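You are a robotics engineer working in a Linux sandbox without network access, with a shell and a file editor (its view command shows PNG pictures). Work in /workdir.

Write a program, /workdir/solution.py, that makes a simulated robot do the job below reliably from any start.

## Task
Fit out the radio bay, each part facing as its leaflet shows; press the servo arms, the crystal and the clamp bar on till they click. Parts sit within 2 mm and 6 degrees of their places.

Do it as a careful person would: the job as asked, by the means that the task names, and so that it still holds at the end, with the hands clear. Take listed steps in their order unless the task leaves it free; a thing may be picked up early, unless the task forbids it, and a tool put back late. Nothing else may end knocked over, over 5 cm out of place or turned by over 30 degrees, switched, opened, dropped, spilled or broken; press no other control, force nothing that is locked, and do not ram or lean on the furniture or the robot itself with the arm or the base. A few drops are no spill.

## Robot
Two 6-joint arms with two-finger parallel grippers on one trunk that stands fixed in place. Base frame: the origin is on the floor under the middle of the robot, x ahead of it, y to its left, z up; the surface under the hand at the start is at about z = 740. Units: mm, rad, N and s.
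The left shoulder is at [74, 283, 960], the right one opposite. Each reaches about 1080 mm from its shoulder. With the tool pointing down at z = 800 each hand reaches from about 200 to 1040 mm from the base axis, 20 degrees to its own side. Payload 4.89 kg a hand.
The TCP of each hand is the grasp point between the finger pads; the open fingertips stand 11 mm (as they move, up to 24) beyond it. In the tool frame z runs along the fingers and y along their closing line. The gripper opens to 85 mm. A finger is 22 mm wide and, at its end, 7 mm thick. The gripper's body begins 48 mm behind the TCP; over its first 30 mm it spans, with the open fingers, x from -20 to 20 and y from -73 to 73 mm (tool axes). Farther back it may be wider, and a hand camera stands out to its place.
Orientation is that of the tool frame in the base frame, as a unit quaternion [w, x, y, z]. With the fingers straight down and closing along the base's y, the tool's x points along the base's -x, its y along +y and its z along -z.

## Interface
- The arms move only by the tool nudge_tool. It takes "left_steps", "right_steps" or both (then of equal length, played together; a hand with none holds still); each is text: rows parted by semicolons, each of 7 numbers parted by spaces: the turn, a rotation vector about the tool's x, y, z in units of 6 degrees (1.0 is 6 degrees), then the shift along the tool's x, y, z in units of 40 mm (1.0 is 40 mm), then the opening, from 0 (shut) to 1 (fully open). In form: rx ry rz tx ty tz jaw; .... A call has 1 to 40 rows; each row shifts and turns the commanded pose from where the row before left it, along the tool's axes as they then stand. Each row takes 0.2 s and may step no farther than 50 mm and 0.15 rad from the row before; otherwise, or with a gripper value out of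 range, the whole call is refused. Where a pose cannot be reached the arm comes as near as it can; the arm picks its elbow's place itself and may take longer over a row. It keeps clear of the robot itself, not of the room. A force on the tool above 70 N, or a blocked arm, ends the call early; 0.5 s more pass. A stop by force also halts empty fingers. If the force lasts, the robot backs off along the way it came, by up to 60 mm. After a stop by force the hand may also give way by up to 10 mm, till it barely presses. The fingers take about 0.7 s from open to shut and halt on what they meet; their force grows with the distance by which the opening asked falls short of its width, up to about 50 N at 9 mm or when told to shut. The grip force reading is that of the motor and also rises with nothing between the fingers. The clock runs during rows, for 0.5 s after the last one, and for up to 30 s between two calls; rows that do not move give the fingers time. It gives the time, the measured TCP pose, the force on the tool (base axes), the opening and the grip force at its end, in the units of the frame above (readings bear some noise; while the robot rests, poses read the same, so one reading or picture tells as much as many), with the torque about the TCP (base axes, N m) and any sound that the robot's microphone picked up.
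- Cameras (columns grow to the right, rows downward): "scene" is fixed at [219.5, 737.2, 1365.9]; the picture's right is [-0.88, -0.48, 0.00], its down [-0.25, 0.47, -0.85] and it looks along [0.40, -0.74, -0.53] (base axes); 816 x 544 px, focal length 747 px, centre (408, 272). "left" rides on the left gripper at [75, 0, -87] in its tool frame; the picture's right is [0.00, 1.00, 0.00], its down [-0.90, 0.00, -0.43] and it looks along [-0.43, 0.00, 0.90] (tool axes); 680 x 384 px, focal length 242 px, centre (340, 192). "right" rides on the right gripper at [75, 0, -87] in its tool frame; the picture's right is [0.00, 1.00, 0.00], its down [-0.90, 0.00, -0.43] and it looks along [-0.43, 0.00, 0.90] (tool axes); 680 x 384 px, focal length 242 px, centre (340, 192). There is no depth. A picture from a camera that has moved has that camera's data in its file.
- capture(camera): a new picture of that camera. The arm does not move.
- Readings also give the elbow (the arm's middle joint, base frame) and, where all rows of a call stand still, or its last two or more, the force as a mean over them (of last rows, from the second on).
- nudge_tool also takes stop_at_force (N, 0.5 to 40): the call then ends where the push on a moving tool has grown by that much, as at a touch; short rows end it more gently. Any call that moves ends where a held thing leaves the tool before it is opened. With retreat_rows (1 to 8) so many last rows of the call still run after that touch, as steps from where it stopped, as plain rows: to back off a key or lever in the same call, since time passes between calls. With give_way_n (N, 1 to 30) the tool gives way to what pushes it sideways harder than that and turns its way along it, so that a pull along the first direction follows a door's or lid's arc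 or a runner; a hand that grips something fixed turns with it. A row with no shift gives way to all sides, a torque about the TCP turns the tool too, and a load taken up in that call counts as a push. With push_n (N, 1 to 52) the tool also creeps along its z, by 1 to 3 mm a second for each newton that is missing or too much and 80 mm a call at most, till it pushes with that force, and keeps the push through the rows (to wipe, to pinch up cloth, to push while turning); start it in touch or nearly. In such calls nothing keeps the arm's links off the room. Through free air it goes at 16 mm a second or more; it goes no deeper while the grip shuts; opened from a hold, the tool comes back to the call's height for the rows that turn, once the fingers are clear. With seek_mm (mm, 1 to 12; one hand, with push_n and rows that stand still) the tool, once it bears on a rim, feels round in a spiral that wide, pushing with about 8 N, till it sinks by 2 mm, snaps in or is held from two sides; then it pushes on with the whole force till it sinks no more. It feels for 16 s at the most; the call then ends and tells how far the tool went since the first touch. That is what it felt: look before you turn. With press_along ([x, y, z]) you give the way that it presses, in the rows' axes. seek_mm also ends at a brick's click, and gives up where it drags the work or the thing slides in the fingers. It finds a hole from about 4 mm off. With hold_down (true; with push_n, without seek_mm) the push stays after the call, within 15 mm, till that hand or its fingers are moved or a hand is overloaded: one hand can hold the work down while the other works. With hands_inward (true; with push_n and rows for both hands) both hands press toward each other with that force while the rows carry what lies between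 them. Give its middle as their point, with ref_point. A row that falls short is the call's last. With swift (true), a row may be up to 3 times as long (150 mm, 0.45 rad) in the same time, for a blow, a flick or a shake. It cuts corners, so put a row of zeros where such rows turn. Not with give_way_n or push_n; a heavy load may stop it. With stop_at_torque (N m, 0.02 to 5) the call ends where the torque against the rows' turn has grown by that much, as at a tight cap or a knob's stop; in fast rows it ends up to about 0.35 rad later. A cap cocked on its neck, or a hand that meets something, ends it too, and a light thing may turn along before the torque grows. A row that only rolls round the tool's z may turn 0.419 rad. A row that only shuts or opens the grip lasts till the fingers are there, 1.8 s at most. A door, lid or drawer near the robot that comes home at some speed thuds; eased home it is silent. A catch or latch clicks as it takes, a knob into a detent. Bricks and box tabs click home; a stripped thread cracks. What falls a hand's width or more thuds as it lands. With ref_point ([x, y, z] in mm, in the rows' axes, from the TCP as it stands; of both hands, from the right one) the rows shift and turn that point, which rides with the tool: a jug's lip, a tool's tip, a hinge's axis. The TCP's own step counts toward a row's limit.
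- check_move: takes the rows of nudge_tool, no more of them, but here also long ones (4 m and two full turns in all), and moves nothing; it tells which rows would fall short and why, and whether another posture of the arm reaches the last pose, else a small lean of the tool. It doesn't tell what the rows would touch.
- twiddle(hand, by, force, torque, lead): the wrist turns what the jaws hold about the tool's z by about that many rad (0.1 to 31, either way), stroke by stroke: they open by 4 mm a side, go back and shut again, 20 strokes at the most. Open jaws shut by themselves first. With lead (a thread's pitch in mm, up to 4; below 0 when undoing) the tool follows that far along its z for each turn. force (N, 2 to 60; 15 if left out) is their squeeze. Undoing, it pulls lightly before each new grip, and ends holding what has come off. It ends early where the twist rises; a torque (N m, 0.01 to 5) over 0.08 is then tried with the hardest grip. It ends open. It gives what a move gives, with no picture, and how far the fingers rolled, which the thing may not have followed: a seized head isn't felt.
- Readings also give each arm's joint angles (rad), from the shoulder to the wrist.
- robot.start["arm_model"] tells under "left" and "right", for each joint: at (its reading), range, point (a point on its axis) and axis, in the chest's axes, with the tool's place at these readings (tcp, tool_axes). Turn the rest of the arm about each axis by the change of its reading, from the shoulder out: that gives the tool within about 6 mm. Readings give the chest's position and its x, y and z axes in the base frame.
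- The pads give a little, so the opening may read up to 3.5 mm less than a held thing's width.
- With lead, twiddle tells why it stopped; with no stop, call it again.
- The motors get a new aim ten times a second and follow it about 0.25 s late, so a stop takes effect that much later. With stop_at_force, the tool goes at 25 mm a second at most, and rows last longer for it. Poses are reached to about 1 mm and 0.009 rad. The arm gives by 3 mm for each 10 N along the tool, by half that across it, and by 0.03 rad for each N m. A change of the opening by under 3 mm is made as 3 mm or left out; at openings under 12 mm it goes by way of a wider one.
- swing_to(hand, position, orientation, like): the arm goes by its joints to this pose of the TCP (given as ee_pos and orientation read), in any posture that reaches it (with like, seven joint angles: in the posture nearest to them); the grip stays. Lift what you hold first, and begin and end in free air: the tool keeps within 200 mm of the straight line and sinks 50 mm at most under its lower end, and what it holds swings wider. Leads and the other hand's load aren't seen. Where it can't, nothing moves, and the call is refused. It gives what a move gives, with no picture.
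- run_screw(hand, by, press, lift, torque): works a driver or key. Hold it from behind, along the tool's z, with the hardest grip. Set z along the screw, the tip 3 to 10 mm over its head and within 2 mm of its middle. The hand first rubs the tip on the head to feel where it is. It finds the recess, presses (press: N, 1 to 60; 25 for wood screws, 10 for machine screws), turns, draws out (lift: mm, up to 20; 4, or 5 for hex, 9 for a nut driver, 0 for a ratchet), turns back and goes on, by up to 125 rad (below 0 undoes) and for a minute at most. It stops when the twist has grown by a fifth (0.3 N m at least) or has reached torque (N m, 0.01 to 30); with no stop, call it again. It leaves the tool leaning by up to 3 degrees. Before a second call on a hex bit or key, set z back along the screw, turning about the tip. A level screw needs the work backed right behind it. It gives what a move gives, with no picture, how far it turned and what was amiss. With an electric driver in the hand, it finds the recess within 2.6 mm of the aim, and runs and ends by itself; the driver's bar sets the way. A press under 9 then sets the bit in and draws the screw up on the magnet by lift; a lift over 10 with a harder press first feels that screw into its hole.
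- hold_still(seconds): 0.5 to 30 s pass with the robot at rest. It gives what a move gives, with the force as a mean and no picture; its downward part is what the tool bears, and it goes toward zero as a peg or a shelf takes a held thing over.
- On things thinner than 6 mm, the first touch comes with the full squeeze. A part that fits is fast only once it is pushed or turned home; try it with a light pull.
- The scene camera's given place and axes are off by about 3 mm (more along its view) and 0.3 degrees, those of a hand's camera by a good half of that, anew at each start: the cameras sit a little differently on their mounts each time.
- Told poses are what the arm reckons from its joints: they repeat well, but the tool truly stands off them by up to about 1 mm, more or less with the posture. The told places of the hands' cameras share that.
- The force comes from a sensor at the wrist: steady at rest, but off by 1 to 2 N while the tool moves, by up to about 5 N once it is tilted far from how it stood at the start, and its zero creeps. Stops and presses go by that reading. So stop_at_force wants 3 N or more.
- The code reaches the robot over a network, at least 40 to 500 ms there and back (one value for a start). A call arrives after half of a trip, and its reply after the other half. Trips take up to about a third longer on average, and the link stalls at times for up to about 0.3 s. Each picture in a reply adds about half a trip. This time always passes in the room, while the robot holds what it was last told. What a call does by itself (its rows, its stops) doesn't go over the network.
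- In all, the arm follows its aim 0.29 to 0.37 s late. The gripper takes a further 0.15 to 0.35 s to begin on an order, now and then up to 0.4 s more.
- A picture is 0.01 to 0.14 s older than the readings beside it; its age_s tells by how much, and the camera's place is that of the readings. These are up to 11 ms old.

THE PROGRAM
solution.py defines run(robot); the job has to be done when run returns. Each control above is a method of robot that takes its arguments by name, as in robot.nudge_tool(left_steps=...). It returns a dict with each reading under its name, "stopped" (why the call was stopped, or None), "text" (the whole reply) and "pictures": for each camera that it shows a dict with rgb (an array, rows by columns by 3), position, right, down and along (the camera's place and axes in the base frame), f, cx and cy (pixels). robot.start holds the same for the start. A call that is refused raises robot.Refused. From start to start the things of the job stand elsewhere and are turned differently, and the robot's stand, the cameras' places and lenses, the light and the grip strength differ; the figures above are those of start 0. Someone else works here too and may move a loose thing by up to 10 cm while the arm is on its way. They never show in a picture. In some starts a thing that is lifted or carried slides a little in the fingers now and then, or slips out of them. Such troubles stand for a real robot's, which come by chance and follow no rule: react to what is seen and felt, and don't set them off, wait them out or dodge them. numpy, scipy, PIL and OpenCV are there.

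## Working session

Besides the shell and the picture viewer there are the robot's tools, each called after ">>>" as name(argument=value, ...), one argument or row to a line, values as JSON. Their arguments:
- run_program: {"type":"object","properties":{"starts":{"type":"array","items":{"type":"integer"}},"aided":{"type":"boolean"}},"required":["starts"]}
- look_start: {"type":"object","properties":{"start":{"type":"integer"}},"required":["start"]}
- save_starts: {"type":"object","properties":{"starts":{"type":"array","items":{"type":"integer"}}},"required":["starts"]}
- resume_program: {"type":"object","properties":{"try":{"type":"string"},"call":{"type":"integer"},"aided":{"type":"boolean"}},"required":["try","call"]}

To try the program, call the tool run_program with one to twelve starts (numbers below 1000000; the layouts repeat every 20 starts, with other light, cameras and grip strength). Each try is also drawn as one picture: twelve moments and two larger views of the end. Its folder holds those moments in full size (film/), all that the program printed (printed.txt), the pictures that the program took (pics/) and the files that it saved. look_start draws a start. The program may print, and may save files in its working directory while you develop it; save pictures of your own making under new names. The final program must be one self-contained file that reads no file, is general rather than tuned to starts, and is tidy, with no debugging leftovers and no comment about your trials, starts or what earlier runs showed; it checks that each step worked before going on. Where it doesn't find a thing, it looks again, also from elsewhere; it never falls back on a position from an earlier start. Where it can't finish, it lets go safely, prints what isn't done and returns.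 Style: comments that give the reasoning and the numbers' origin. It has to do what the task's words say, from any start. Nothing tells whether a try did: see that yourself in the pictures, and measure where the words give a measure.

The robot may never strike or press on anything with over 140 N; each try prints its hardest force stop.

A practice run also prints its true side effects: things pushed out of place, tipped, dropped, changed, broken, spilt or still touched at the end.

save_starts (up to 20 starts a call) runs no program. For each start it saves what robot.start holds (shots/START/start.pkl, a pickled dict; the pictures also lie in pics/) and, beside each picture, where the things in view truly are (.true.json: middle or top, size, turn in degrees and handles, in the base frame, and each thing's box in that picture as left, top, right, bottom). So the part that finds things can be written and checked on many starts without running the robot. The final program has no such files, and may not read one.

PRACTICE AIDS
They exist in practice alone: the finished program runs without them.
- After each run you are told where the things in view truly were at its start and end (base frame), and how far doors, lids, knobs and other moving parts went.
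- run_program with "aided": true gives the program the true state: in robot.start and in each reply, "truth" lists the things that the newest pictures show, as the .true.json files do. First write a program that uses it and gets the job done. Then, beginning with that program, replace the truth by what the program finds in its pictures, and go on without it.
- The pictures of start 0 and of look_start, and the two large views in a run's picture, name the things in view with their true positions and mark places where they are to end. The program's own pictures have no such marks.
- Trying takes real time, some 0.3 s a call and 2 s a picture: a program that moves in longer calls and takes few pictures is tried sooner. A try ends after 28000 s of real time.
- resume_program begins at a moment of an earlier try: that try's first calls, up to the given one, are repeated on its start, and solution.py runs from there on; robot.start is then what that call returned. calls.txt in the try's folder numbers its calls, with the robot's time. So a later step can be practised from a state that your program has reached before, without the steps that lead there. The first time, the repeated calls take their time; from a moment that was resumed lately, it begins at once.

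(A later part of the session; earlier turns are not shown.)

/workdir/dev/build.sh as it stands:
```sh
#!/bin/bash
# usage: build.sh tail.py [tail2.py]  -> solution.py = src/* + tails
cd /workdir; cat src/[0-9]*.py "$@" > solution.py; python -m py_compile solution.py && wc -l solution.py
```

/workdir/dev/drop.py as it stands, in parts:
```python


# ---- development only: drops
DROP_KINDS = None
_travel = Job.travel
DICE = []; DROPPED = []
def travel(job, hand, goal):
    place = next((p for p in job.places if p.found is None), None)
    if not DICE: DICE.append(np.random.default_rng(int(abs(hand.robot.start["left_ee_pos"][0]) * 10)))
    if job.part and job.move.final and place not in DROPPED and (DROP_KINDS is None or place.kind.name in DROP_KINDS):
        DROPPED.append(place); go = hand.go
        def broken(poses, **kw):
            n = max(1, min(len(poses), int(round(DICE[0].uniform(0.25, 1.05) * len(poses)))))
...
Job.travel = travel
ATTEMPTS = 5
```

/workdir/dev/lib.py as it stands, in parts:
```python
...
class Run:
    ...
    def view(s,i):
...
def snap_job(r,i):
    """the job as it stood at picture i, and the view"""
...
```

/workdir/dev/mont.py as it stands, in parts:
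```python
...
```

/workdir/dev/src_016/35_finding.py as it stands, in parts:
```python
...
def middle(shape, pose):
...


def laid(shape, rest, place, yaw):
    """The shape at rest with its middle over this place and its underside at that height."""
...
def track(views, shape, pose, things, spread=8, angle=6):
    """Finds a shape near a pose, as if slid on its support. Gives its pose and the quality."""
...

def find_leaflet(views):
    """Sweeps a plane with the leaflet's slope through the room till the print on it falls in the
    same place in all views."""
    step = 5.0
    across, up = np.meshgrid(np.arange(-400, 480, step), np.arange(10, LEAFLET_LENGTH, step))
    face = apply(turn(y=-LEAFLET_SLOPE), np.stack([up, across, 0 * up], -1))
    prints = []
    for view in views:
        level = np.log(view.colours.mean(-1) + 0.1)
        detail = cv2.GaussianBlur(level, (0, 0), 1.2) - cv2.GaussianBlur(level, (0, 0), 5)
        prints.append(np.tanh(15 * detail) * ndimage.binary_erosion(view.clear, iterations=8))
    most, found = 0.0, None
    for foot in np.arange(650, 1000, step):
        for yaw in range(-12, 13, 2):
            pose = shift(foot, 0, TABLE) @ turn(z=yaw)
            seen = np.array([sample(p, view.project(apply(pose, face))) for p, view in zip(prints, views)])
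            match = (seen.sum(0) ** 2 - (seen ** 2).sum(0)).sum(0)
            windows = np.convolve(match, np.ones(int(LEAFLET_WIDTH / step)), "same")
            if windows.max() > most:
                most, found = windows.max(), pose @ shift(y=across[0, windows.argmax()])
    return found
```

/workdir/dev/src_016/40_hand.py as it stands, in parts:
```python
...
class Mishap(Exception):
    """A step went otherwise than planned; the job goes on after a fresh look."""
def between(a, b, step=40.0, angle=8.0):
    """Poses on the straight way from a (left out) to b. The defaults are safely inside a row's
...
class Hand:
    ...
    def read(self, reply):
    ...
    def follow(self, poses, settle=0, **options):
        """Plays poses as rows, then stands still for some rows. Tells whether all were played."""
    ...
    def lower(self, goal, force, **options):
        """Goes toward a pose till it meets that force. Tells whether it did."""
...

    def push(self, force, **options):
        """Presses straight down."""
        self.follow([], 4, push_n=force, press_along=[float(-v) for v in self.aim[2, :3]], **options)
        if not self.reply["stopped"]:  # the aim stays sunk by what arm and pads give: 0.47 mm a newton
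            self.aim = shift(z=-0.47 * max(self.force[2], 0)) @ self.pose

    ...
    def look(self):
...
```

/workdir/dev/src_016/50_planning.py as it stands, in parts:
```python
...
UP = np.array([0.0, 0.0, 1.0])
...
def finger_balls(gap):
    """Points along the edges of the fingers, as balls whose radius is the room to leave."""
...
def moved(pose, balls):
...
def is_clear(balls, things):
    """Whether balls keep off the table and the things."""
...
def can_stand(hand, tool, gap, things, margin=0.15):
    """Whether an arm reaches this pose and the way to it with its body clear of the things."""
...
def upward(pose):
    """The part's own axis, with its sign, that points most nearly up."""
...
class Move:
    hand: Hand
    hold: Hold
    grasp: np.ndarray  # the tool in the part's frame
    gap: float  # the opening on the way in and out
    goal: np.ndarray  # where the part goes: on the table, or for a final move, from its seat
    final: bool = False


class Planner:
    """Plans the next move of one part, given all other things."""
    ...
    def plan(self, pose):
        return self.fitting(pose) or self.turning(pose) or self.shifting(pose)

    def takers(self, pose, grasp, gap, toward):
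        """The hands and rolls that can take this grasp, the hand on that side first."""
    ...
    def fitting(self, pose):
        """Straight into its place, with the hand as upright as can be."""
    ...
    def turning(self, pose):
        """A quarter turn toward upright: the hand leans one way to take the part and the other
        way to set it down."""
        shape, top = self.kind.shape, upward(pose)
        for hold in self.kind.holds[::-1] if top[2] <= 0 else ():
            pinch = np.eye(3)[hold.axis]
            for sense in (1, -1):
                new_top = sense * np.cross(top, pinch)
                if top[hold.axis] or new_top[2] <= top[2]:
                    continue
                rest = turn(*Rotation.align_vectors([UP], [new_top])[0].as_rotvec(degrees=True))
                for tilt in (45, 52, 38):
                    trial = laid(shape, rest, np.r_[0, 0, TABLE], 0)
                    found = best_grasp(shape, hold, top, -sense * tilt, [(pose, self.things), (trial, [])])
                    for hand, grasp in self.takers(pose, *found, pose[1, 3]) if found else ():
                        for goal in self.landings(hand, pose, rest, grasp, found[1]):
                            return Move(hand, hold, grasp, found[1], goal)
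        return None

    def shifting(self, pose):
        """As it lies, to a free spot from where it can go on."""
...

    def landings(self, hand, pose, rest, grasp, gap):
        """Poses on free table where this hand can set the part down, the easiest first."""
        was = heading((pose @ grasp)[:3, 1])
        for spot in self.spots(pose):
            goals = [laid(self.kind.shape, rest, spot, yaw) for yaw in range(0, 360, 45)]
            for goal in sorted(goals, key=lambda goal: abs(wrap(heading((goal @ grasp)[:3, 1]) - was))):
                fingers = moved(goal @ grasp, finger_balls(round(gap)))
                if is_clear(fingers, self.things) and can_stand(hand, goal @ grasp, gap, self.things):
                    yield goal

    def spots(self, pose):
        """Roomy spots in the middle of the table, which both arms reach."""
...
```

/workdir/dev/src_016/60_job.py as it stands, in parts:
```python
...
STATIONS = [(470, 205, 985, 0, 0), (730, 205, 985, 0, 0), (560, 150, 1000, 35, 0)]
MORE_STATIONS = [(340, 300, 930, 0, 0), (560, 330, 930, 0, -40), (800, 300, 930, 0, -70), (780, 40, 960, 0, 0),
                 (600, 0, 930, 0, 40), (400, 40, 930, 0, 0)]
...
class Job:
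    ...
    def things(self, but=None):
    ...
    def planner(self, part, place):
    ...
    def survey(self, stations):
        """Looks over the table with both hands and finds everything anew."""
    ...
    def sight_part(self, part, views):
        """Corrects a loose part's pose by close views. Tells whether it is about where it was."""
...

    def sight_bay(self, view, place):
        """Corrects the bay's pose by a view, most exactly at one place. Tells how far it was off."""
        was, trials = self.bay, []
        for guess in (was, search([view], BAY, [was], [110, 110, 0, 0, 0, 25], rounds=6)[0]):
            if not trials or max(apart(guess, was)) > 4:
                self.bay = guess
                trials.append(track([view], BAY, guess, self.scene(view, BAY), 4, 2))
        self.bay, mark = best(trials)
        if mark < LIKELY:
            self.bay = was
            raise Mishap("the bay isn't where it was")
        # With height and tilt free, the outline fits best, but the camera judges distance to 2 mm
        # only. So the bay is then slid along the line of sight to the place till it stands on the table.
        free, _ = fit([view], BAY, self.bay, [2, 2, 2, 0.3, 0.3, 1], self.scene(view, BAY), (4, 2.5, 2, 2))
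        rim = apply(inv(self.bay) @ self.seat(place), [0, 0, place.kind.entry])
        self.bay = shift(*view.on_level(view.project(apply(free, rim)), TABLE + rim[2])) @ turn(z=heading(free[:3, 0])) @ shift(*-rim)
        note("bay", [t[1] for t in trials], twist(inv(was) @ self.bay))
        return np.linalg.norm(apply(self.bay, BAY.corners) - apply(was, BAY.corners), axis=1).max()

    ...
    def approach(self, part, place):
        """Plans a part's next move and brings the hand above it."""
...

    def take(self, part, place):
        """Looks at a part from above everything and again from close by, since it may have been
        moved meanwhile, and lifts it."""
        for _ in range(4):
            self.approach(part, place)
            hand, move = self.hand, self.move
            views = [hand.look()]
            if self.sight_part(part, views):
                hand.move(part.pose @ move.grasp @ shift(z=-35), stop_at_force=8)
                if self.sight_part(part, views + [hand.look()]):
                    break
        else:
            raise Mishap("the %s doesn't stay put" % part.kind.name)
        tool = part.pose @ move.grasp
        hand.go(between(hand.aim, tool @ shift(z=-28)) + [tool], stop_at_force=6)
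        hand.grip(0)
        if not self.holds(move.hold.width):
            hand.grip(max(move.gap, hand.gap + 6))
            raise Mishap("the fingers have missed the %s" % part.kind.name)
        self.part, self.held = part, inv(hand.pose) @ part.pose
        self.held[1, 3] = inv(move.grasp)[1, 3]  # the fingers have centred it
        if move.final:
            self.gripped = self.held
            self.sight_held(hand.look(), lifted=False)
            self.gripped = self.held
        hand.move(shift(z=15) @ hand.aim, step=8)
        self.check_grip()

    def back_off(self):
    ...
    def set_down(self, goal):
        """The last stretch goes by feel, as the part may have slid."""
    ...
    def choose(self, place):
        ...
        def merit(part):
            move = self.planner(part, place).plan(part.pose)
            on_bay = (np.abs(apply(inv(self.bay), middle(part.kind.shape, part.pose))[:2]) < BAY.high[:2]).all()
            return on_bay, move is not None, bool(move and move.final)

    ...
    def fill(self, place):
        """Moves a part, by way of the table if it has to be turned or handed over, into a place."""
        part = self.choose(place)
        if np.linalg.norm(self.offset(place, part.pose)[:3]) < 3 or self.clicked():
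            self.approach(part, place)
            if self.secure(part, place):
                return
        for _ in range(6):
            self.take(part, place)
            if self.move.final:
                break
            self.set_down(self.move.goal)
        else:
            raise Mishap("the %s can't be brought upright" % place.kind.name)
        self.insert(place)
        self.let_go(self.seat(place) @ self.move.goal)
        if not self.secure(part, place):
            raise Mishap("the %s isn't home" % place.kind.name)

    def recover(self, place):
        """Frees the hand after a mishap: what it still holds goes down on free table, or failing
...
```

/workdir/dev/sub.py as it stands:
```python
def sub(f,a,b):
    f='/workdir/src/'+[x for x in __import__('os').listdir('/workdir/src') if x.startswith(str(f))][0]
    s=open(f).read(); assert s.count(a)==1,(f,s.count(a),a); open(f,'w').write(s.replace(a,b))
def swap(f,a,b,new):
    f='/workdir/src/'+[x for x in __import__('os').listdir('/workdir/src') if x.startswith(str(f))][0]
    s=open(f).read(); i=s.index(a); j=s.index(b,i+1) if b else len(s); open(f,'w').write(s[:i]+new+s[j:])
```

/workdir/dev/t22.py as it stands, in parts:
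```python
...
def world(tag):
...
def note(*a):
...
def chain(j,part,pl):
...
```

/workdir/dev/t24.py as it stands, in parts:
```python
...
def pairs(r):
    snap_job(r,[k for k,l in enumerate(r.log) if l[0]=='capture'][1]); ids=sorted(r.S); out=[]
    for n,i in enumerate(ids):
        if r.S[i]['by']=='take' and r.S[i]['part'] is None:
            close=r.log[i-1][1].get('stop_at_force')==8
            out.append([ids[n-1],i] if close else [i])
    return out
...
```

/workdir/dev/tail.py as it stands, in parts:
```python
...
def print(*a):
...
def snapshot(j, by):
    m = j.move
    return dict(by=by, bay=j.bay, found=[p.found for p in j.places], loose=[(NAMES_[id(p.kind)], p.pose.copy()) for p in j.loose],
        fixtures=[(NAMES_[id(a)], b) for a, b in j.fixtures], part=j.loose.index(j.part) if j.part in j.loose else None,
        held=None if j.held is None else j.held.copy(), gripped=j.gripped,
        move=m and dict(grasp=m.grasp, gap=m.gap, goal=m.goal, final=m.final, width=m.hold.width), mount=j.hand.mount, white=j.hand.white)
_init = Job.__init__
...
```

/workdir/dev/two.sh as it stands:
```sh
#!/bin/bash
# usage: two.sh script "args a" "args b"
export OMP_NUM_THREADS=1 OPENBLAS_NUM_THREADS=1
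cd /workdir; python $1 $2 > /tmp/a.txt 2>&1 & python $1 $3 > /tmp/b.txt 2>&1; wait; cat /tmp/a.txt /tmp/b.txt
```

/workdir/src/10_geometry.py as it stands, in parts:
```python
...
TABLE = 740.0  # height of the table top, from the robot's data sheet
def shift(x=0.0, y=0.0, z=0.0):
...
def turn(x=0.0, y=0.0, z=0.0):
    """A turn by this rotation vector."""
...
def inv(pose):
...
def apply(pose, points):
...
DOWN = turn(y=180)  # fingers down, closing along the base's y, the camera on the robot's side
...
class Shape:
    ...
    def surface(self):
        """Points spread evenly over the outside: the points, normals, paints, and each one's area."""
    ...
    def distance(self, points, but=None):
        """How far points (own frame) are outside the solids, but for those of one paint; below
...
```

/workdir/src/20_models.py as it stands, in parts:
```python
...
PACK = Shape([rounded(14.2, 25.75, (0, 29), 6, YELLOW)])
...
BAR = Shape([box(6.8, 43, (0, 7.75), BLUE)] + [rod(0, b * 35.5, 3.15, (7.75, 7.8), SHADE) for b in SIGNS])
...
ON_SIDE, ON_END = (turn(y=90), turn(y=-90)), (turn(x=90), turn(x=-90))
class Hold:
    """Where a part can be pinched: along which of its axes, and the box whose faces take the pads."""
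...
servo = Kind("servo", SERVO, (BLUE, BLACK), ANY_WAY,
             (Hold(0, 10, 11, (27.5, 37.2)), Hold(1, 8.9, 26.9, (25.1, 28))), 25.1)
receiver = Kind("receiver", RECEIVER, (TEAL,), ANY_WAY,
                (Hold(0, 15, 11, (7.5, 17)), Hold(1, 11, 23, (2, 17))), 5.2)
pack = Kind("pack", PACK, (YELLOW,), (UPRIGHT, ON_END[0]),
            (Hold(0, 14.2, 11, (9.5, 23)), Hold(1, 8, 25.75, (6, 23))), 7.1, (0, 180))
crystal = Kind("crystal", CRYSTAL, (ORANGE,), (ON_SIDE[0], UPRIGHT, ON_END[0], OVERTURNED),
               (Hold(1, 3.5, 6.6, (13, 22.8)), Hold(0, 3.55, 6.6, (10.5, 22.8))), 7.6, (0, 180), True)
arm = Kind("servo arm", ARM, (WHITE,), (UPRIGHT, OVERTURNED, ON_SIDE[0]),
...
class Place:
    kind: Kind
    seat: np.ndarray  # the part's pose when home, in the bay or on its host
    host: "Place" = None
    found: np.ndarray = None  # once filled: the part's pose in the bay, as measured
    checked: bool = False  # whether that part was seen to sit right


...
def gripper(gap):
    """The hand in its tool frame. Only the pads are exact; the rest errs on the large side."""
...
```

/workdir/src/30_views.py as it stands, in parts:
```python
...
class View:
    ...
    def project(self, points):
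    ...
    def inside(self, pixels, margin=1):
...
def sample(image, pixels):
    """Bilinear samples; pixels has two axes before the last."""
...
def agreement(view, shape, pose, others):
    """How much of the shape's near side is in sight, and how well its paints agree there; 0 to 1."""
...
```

View /workdir/dev/m1.png

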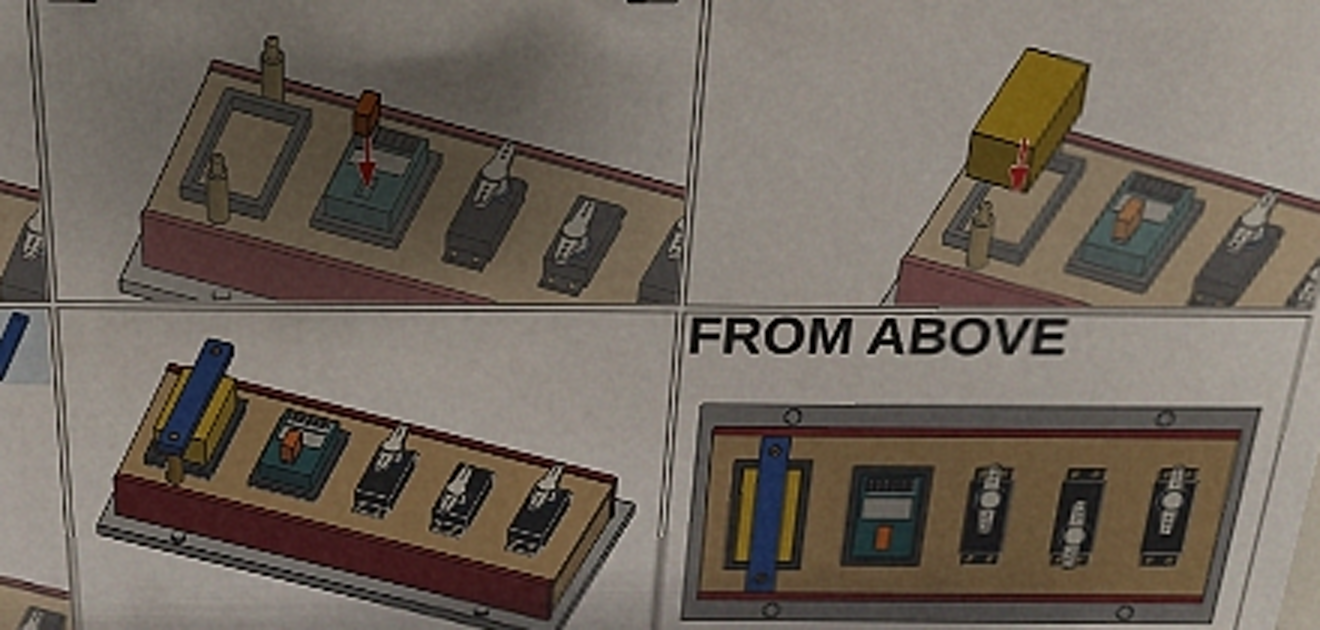

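```bash
cd /workdir && cat > /tmp/e.py <<'EOF'
exec(open('/workdir/dev/sub.py').read())
sub(20,'''             (Hold(0, 10, 11, (27.5, 37.2)), Hold(1, 8.9, 26.9, (25.1, 28))), 25.1)''',
'''             (Hold(0, 10, 11, (27.5, 37.2)), Hold(2, 10, (-19, 1), (0, 37.2)), Hold(1, 10, 20, (0, 20)),
              Hold(1, 8.9, 26.9, (25.1, 28))), 25.1)''')
sub(20,'''(Hold(0, 15, 11, (7.5, 17)), Hold(1, 11, 23, (2, 17))), 5.2)''','''(Hold(0, 15, 11, (7.5, 17)), Hold(2, 11, 11, (0, 18.4)), Hold(1, 11, 23, (2, 17))), 5.2)''')
sub(20,'''(Hold(0, 14.2, 11, (9.5, 23)), Hold(1, 8, 25.75, (6, 23))), 7.1''','''(Hold(0, 14.2, 11, (9.5, 23)), Hold(2, 8, 11, (0, 29)), Hold(1, 8, 25.75, (6, 23))), 7.1''')
sub(20,'''(Hold(1, 3.5, 6.6, (13, 22.8)), Hold(0, 3.55, 6.6, (10.5, 22.8))), 7.6''','''(Hold(1, 3.5, 6.6, (13, 22.8)), Hold(0, 3.55, 6.6, (10.5, 22.8)), Hold(2, 3, 5.8, (0, 22.8))),
               7.6''')
sub(50,'''    hold: Hold
    grasp: np.ndarray  # the tool in the part's frame
    gap: float  # the opening on the way in and out
    goal: np.ndarray  # where the part goes: on the table, or for a final move, from its seat
''','''    hold: Hold  # none for a drag
    grasp: np.ndarray  # the tool in the part's frame
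    gap: float  # the opening on the way in and out
    goal: np.ndarray  # where the part goes: on the table; for a final move, from its seat; for a drag, the way
''')
sub(50,'''        return self.fitting(pose) or self.turning(pose) or self.shifting(pose)
''','''        return self.lifting(pose) or self.dragging(pose)

    def lifting(self, pose):
        return self.fitting(pose) or self.turning(pose) or self.shifting(pose)
''')
sub(50,'''                if top[hold.axis] or new_top[2] <= top[2]:
                    continue
''','''                stable = any(abs(rest[2, :3] @ new_top) > 0.9 for rest in self.kind.rests)
                if top[hold.axis] or new_top[2] <= top[2] or not stable:
                    continue
''')
sub(50,'''    def landings(self''','''    def dragging(self, pose):
        """Where the fingers have no room, their shut tips draw the part along by its top: to where
        it can be lifted, or else as far toward free table as it goes."""
        points = apply(pose, self.kind.shape.surface[0])
        top = points[points[:, 2] > points[:, 2].max() - 1].mean(0)
        body = points + 1.5 * UP  # off what it lies on

        def room(way):
            return min(shape.distance(apply(inv(at), body + way), but=SHADE).min() for shape, at in self.things)

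        spot, least = next(self.spots(pose), top), min(room(0), 0) - 0.5
        ways = [apply(turn(z=yaw), [length, 0, 0]) for length in (20, 45, 70) for yaw in range(0, 360, 30)]
        ways = [way for way in ways if all(room(share * way) > least for share in np.linspace(0.1, 1, 10))]
        moves = []
        for way in sorted(ways, key=lambda way: np.linalg.norm(top + way - spot)):
            for hand, tool in islice(self.touches(top, way), 1):
                moves.append(Move(hand, None, inv(pose) @ tool, 0.0, shift(*way)))
                if self.lifting(shift(*way) @ pose):
                    return moves[-1]
        return moves[0] if moves else None

    def touches(self, top, way):
        """Hands and tool poses that can set the shut fingertips on a point and keep them there
        along a way, the most upright first."""
        tips = gripper(0).corners
        for lean, roll in product((0, 20, 40), (0, 45, 90, 135)):
            for toward in range(0, 360, 45) if lean else (0,):
                tool = turn(*apply(turn(z=toward), [0, lean, 0])) @ turn(z=roll) @ DOWN
                corners = apply(tool, tips)
                tool = shift(*top - corners[corners[:, 2] < corners[:, 2].min() + 0.5].mean(0)) @ tool
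                if all(is_clear(moved(shift(*share * way) @ tool, finger_balls(0)), self.things) for share in (0, 1, 0.3, 0.6)):
                    for hand, rolled in self.takers(np.eye(4), tool, 0, top[1]):
                        if can_stand(hand, shift(*way) @ rolled, 0, self.things):
                            yield hand, rolled

    def landings(self''')
swap(60,'    def take(self, part, place):','        tool = part.pose @ move.grasp\n','''    def reach(self, part, place):
        """Looks at a part from above everything and again from close by, since it may have been
        moved meanwhile."""
        for _ in range(4):
            self.approach(part, place)
            views = [self.hand.look()]
            if self.sight_part(part, views):
                self.hand.move(part.pose @ self.move.grasp @ shift(z=-35), stop_at_force=8)
                if self.sight_part(part, views + [self.hand.look()]):
                    return
        raise Mishap("the %s doesn't stay put" % part.kind.name)

    def drag(self, part):
        """The rubber of the fingertips grips a part better than the table does."""
        hand, tool = self.hand, part.pose @ self.move.grasp
        hand.move(shift(z=8) @ tool, stop_at_force=6)
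        if hand.lower(shift(z=-4) @ tool, 4):
            hand.push(7, between(hand.aim, self.move.goal @ hand.aim, 5))
            part.pose = shift(*(hand.pose - tool)[:2, 3]) @ part.pose
        hand.move(shift(z=8) @ hand.pose)
        self.back_off()

    def take(self, part):
        hand, move = self.hand, self.move
''')
sub(60,'''        for _ in range(6):
            self.take(part, place)
            if self.move.final:
                break
            self.set_down(self.move.goal)
''','''        for _ in range(8):
            self.reach(part, place)
            if self.move.hold is None:
                self.drag(part)
                continue
            self.take(part)
            if self.move.final:
                break
            self.set_down(self.move.goal)
''')
sub(60,'''return on_bay, move is not None, bool(move and move.final)''','''return on_bay and bool(move), bool(move and move.final), bool(move and move.hold), bool(move)''')
sub(40,'''    def push(self, force, **options):
        """Presses straight down."""
        self.follow([], 4, push_n''','''    def push(self, force, poses=(), **options):
        """Presses straight down, standing still or along some poses."""
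        self.follow(poses, 0 if poses else 4, push_n''')
EOF
python /tmp/e.py; sed -i 's/width=m.hold.width/width=m.hold and m.hold.width/' dev/tail.py; sed -i "s/def take(self, part, place)/def take(self, part)/" src/60_job.py; sed -i "s/=='take' and r.S\[i\]\['part'\] is None/ in('take','reach') and r.S[i]['part'] is None/" dev/t24.py
cat > dev/dragtest.py <<'EOF'


# ---- development only: drag test
def work(job):
    job.survey(STATIONS)
    Planner.lifting = lambda s, pose: None
    for kind in (crystal, receiver, pack, servo, bar):
        place = next(p for p in job.places if p.kind is kind); place.host = None
        part = next(p for p in job.loose if p.kind is kind)
        try:
            job.reach(part, place); was = part.pose; job.drag(part); e = part.pose
            job.sight_part(part, [job.hand.look()])
            print(kind.name, job.move.goal[:3, 3], (e - was)[:3, 3], (part.pose - was)[:3, 3], upward(part.pose))
        except Mishap as m: print(kind.name, m); job.recover(place)
Job.work = work
EOF
dev/build.sh dev/tail.py dev/dragtest.py
```

```text
1708 solution.py
```

>>> run_program(
  starts=[224],
  aided=true,
)

```text
start 224: the program ran to its end; ended at 151 s after 67 calls; force stops 0; side effects: none; picture: runs/017_start224/film.png
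truly, at the start (base frame, mm): radio bay middle [713.0, -64.0, 781.0], turned -92.0 degrees; standard servo middle [673.0, 241.0, 762.0], turned 23.0 degrees; standard servo middle [669.0, 128.0, 762.0], turned -116.0 degrees; standard servo middle [876.0, 182.0, 762.0], turned 89.0 degrees; radio receiver middle [551.0, -328.0, 750.0], turned 78.0 degrees; receiver pack middle [556.0, -255.0, 754.0], turned -1.0 degrees; servo arm middle [513.0, -3.0, 765.0], turned -69.0 degrees; servo arm middle [526.0, -35.0, 765.0], turned -69.0 degrees; servo arm middle [538.0, -68.0, 765.0], turned -69.0 degrees; receiver crystal middle [635.0, -364.0, 743.0], turned 141.0 degrees; clamp bar middle [573.0, -156.0, 762.0], turned -69.0 degrees; green scrap tray middle [650.0, -460.0, 757.0], turned -90.0 degrees; small parts board middle [543.0, -80.0, 752.0], turned -69.0 degrees; spinner cone middle [690.0, -690.0, 894.0], turned -90.0 degrees
truly, at the end (base frame, mm): radio bay middle [713.0, -64.0, 781.0], turned -92.0 degrees; standard servo middle [673.0, 241.0, 762.0], turned 23.0 degrees; standard servo middle [601.0, 129.0, 762.0], turned -116.0 degrees; standard servo middle [876.0, 182.0, 762.0], turned 89.0 degrees; radio receiver middle [491.0, -292.0, 750.0], turned 78.0 degrees; receiver pack middle [501.0, -222.0, 754.0], turned -1.0 degrees; servo arm middle [513.0, -3.0, 765.0], turned -69.0 degrees; servo arm middle [526.0, -35.0, 765.0], turned -69.0 degrees; servo arm middle [538.0, -68.0, 765.0], turned -69.0 degrees; receiver crystal middle [601.0, -305.0, 743.0], turned 141.0 degrees; clamp bar middle [556.0, -144.0, 755.0], turned -116.0 degrees; green scrap tray middle [650.0, -460.0, 757.0], turned -90.0 degrees; spinner cone middle [690.0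, -690.0, 894.0], turned -90.0 degrees; broken propeller middle [690.0, -683.0, 859.0], turned -90.0 degrees; drive plate middle [690.0, -690.0, 850.0], turned -90.0 degrees; motor test stand middle [690.0, -690.0, 818.0], turned -90.0 degrees
#23 crystal [-35.    60.62   0.  ] [-34.57  58.91   0.  ] [-33.28  59.23   0.  ] [-1. -0. -0.]
#33 receiver [-60.62  35.     0.  ] [-59.16  34.73   0.  ] [-59.8   35.07  -0.  ] [0. 0. 1.]
#43 pack [-60.62  35.     0.  ] [-58.14  33.51   0.  ] [-55.09  32.45  -0.  ] [0. 0. 1.]
#54 servo [-70.   0.   0.] [-69.1   -0.41   0.  ] [-69.02   0.56  -0.  ] [0. 0. 1.]
#65 clamp bar [-60.62  35.     0.  ] [-59.28  34.4    0.  ] [-18.68  16.62  -3.65] [-1. -0. -0.]
#66 Not done: servo, servo, servo, servo arm, servo arm, servo arm, receiver, crystal, pack, clamp bar
```

```bash
cd /workdir && cat > dev/t28.py <<'EOF'
exec(open('/workdir/dev/lib.py').read())
def print_contrast(view,pose):
    x,y=np.meshgrid(np.arange(-7,7.1,0.5),np.arange(-16,17,1.0))
    level=sample(view.colours,view.project(apply(pose,np.stack([x,y,0*x+29],-1))))[...,:2].mean((0,2))
    return max(1-level[k-2:k+3].mean()/min(level[k-9:k-6].mean(),level[k+7:k+10].mean()) for k in range(11,18))
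for tag in sys.argv[1:]:
    r=Run(tag); snap_job(r,[k for k,l in enumerate(r.log) if l[0]=='capture'][1]); out=tag; neg=[]
    for i in sorted(r.S):
        s=r.S[i]
        if s['by'] in('take','reach') and s['part'] is None:
            j,v=snap_job(r,i); m=j.snap['move']
            for p in j.loose:
                if p.kind is pack:
                    d=np.linalg.norm(v.pose[:3,3]-middle(PACK,p.pose))
                    if d>260 or not v.inside(v.project(middle(PACK,p.pose)),40): continue
                    pose,q=track([v],PACK,p.pose,j.things(p))
                    if q<.6 or agreement(v,PACK,pose,j.things(p))[0]<.9: continue
                    if np.linalg.norm(apply(inv(p.pose@m['grasp']),v.tool[:3,3])[:2])<8: out+=' %d:%.3f'%(d,print_contrast(v,pose))
                    for a in (90,-90):
                        P=pose@shift(z=14.5)@turn(y=a)@shift(z=-14.5); e=apply(inv(P),v.pose[:3,3])-[0,0,29]
                        if e[2]/np.linalg.norm(e)>.45: neg.append(print_contrast(v,P))
    print(out,'neg',np.round(neg,3)*100,flush=True)
EOF
dev/two.sh dev/t28.py "start202 start204 start207 start211 start212 start213" "start214 start215 start216 start217 start218 start219 start224"
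```

```text
start202 neg []
start204 205:0.150 159:0.178 neg []
start207 204:0.130 159:0.146 neg [-6.2]
start211 204:0.176 156:0.149 neg [-4.1 -1.7]
start212 204:0.173 158:0.182 neg [-4.6]
start213 208:0.110 162:0.161 neg [-4.2]
start214 205:0.164 159:0.172 neg [-3.5]
start215 205:0.147 159:0.148 neg []
start216 204:0.068 205:0.081 159:0.125 neg []
start217 207:0.151 161:0.155 neg []
start218 208:0.155 163:0.158 neg []
start219 201:0.160 155:0.163 neg [-5.1 -3.1]
start224 204:0.177 174:0.184 neg []
```

```bash
cd /workdir && cat > /tmp/e.py <<'EOF'
exec(open('/workdir/dev/sub.py').read())
sub(35,'''def find_leaflet(views):''','''def shows_print(view, pose):
    """Only a line of print tells the pack's top from its sides. It darkens the middle of the face
    by about 15 %, against the strips 4 mm to each side."""
    x, y = np.meshgrid(np.arange(-7, 7.1, 0.5), np.arange(-16, 17, 1.0))
    face = apply(pose, np.stack([x, y, 0 * x + PACK.high[2]], -1))
    level = sample(view.colours, view.project(face))[..., :2].mean((0, 2))
    return any(level[k - 2:k + 3].mean() < 0.95 * min(level[k - 9:k - 6].mean(), level[k + 7:k + 10].mean())
               for k in range(11, 18))


def find_leaflet(views):''')
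sub(60,'''                if self.sight_part(part, views + [self.hand.look()]):
                    return
''','''                views.append(self.hand.look())
                if self.sight_part(part, views) and not self.has_rolled(part, views[-1]):
                    return
''')
sub(60,'''    def sight_bay(self''','''    def has_rolled(self, part, view):
        """A pack with no print on top is taken to lie on its side, always the same one, so that it
        is turned on and on till the print is up."""
        if part.kind is not pack or upward(part.pose)[2] <= 0 or part.rolls == 4 or shows_print(view, part.pose):
            return False
        part.pose, part.rolls = part.pose @ shift(*PACK.centre) @ ON_SIDE[0] @ shift(*-PACK.centre), part.rolls + 1
        return True

    def sight_bay(self''')
sub(60,'''    kind: Kind
    pose: np.ndarray
''','''    kind: Kind
    pose: np.ndarray
    rolls: int = 0  # how many of its faces have been tried for the top
''')
EOF
python /tmp/e.py; cat >> dev/drop.py <<'EOF'
_work = Job.work
def work(job):
    everything = job.places
    while True:
        _work_from(job)
        failed = next((p for p in job.places if p.found is None), None)
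        if failed is None: break
        print("GAVE UP", failed.kind.name)
        job.places = [p for p in job.places if p is not failed and p.host is not failed]
    job.places = everything
def _work_from(job):
    fresh = False
    for place in job.places:
        if place.found is not None: continue
        for hand in job.hands: hand.clicked = False
        for attempt in range(ATTEMPTS):
            try:
                if not fresh:
                    job.survey(STATIONS + (MORE_STATIONS if attempt > 1 else []))
                    note("survey", [(p.kind.name, p.pose[:3, 3].round().tolist(), upward(p.pose).tolist()) for p in job.loose])
                fresh = True
                job.fill(place)
            except Mishap as mishap:
                (note if "purpose" in str(mishap) else print)("Trouble with a %s: %s." % (place.kind.name, mishap))
                job.recover(place); fresh = False
            if place.found is not None: break
        else: return
Job.work = work
EOF
cat > /tmp/p.py <<'EOF'
import sys; sys.argv=['x']
exec(open('/workdir/dev/t22.py').read())
j=world('100'); pl=j.places[8]; part=[p for p in j.loose if p.kind is pack][0]
part.pose=part.pose @ shift(*PACK.centre) @ ON_SIDE[0] @ shift(*-PACK.centre); print(chain(j,part,pl))
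pl=j.places[9]; part=[p for p in j.loose if p.kind is bar][0]
part.pose=laid(BAR,ON_SIDE[0],np.r_[420,100,TABLE],30); t0=time.time(); m=j.planner(part,pl).plan(part.pose); print(m.hold,m.goal[:3,3],time.time()-t0)
EOF
python /tmp/p.py; dev/build.sh dev/tail.py dev/drop.py
```

```text
(' r45 l', True)
None [ -0. -70.   0.] 98.012136220932
1762 solution.py
```

>>> run_program(
  starts=[225,226,227,228,229,230],
  aided=true,
)

```text
start 225: the simulator could not run this start; take another

start 226: the simulator could not run this start; take another

start 227: the program ran to its end; ended at 3197 s after 1298 calls; force stops 1, the hardest at 70 N; side effects: none; picture: runs/018_start227/film.png
truly, at the start (base frame, mm): radio bay middle [770.0, 20.0, 781.0], turned -90.0 degrees; standard servo middle [508.0, 219.0, 762.0], turned -91.0 degrees; standard servo middle [826.0, 256.0, 762.0], turned 143.0 degrees; standard servo middle [860.0, 97.0, 762.0], turned 7.0 degrees; radio receiver middle [608.0, -150.0, 750.0], turned -75.0 degrees; receiver pack middle [483.0, -7.0, 754.0], turned 68.0 degrees; servo arm middle [610.0, 105.0, 765.0], turned -90.0 degrees; servo arm middle [610.0, 70.0, 765.0], turned -90.0 degrees; servo arm middle [610.0, 35.0, 765.0], turned -90.0 degrees; receiver crystal middle [688.0, 49.0, 743.0], turned 152.0 degrees; clamp bar middle [610.0, -60.0, 762.0], turned -90.0 degrees; small parts board middle [610.0, 22.0, 752.0], turned -90.0 degrees; green scrap tray middle [700.0, -360.0, 757.0], turned -90.0 degrees; spinner cone middle [740.0, -590.0, 894.0], turned -90.0 degrees
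truly, at the end (base frame, mm): radio bay middle [770.0, 20.0, 781.0], turned -90.0 degrees; standard servo middle [770.0, -37.0, 779.0], turned 90.0 degrees; standard servo middle [770.0, 8.0, 779.0], turned -90.0 degrees; standard servo middle [770.0, -82.0, 779.0], turned -90.0 degrees; radio receiver middle [771.0, 57.0, 792.0], turned -90.0 degrees; receiver pack middle [771.0, 117.0, 796.0], turned 90.0 degrees; servo arm middle [795.0, 29.0, 787.0], turned 98.0 degrees; servo arm middle [780.0, -82.0, 802.0], turned -90.0 degrees; servo arm middle [644.0, -247.0, 746.0], turned -1.0 degrees; receiver crystal middle [759.0, 57.0, 805.0], turned 90.0 degrees; clamp bar middle [771.0, 117.0, 816.0], turned 90.0 degrees; spinner cone middle [740.0, -590.0, 894.0], turned -90.0 degrees; broken propeller middle [740.0, -583.0, 859.0], turned -90.0 degrees; drive plate middle [740.0, -590.0, 850.0], turned -90.0 degrees; green scrap tray middle [700.0, -360.0, 757.0], turned -90.0 degrees; motor test stand middle [740.0, -590.0, 818.0], turned -90.0 degrees
#125 Trouble with a servo: the fingers have missed the servo.
#147 Trouble with a servo: the fingers have missed the servo.
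#334 Trouble with a servo arm: the servo arm isn't where it was.
#383 Trouble with a servo arm: the servo arm isn't where it was.
#431 Trouble with a servo arm: the servo arm isn't where it was.
#480 Trouble with a servo arm: the servo arm isn't where it was.
#480 GAVE UP servo arm
#505 Trouble with a servo arm: the servo arm isn't where it was.
#530 Trouble with a servo arm: the servo arm isn't where it was.
#579 Trouble with a servo arm: the servo arm isn't where it was.
#628 Trouble with a servo arm: the servo arm isn't where it was.
#677 Trouble with a servo arm: the servo arm isn't where it was.
#677 GAVE UP servo arm
#1046 Trouble with a clamp bar: the clamp bar isn't home.
#1095 Trouble with a clamp bar: the left hand was stopped: stopped in row 2 (left hand): the force on the 
#1196 Trouble with a clamp bar: the clamp bar isn't home.
#1296 Trouble with a clamp bar: the clamp bar isn't home.
#1296 GAVE UP clamp bar
#1297 Not done: servo arm, servo arm, clamp bar

start 228: the simulator could not run this start; take another

start 229: the simulator could not run this start; take another

start 230: the program ran to its end; ended at 2676 s after 939 calls; force stops 0; side effects: none; picture: runs/018_start230/film.png
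truly, at the start (base frame, mm): radio bay middle [694.0, 22.0, 781.0], turned 86.0 degrees; standard servo middle [739.0, 241.0, 762.0], turned -24.0 degrees; standard servo middle [474.0, 193.0, 762.0], turned -160.0 degrees; standard servo middle [666.0, 217.0, 762.0], turned -43.0 degrees; radio receiver middle [535.0, -218.0, 750.0], turned -169.0 degrees; receiver pack middle [725.0, -302.0, 754.0], turned 38.0 degrees; servo arm middle [542.0, 93.0, 765.0], turned -84.0 degrees; servo arm middle [546.0, 58.0, 765.0], turned -84.0 degrees; servo arm middle [550.0, 24.0, 765.0], turned -84.0 degrees; receiver crystal middle [782.0, -165.0, 743.0], turned -109.0 degrees; clamp bar middle [560.0, -71.0, 762.0], turned -84.0 degrees; green scrap tray middle [650.0, -410.0, 757.0], turned -90.0 degrees; small parts board middle [551.0, 11.0, 752.0], turned -84.0 degrees; spinner cone middle [690.0, -640.0, 894.0], turned -90.0 degrees; broken propeller middle [690.0, -633.0, 859.0], turned -90.0 degrees; drive plate middle [690.0, -640.0, 850.0], turned -90.0 degrees
truly, at the end (base frame, mm): radio bay middle [694.0, 22.0, 781.0], turned 87.0 degrees; standard servo middle [698.0, 79.0, 779.0], turned -94.0 degrees; standard servo middle [701.0, 124.0, 779.0], turned 86.0 degrees; standard servo middle [695.0, 34.0, 779.0], turned 87.0 degrees; radio receiver middle [692.0, -16.0, 792.0], turned 87.0 degrees; receiver pack middle [688.0, -75.0, 796.0], turned -94.0 degrees; servo arm middle [639.0, 52.0, 756.0], turned -104.0 degrees; servo arm middle [685.0, 34.0, 802.0], turned -93.0 degrees; servo arm middle [304.0, 30.0, 746.0], turned 144.0 degrees; receiver crystal middle [704.0, -16.0, 805.0], turned -92.0 degrees; clamp bar middle [688.0, -75.0, 816.0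], turned -93.0 degrees; broken propeller middle [690.0, -633.0, 859.0], turned -90.0 degrees; green scrap tray middle [650.0, -410.0, 757.0], turned -90.0 degrees; folded blue t-shirt middle [620.0, 693.0, 771.0], turned -89.0 degrees; motor test stand middle [690.0, -640.0, 818.0], turned -90.0 degrees; folded blue t-shirt middle [623.0, 697.0, 750.0], turned -91.0 degrees
#240 Trouble with a servo arm: the servo arm isn't where it was.
#373 Trouble with a servo arm: the fingers have missed the servo arm.
#418 Trouble with a servo arm: the fingers have missed the servo arm.
#466 Trouble with a servo arm: the fingers have missed the servo arm.
#524 Trouble with a servo arm: the fingers have missed the servo arm.
#525 GAVE UP servo arm
#542 Trouble with a servo arm: the servo arm isn't where it was.
#556 Trouble with a servo arm: no servo arm is found.
#593 Trouble with a servo arm: no servo arm is found.
#630 Trouble with a servo arm: no servo arm is found.
#667 Trouble with a servo arm: no servo arm is found.
#667 GAVE UP servo arm
#938 Not done: servo arm, servo arm
```

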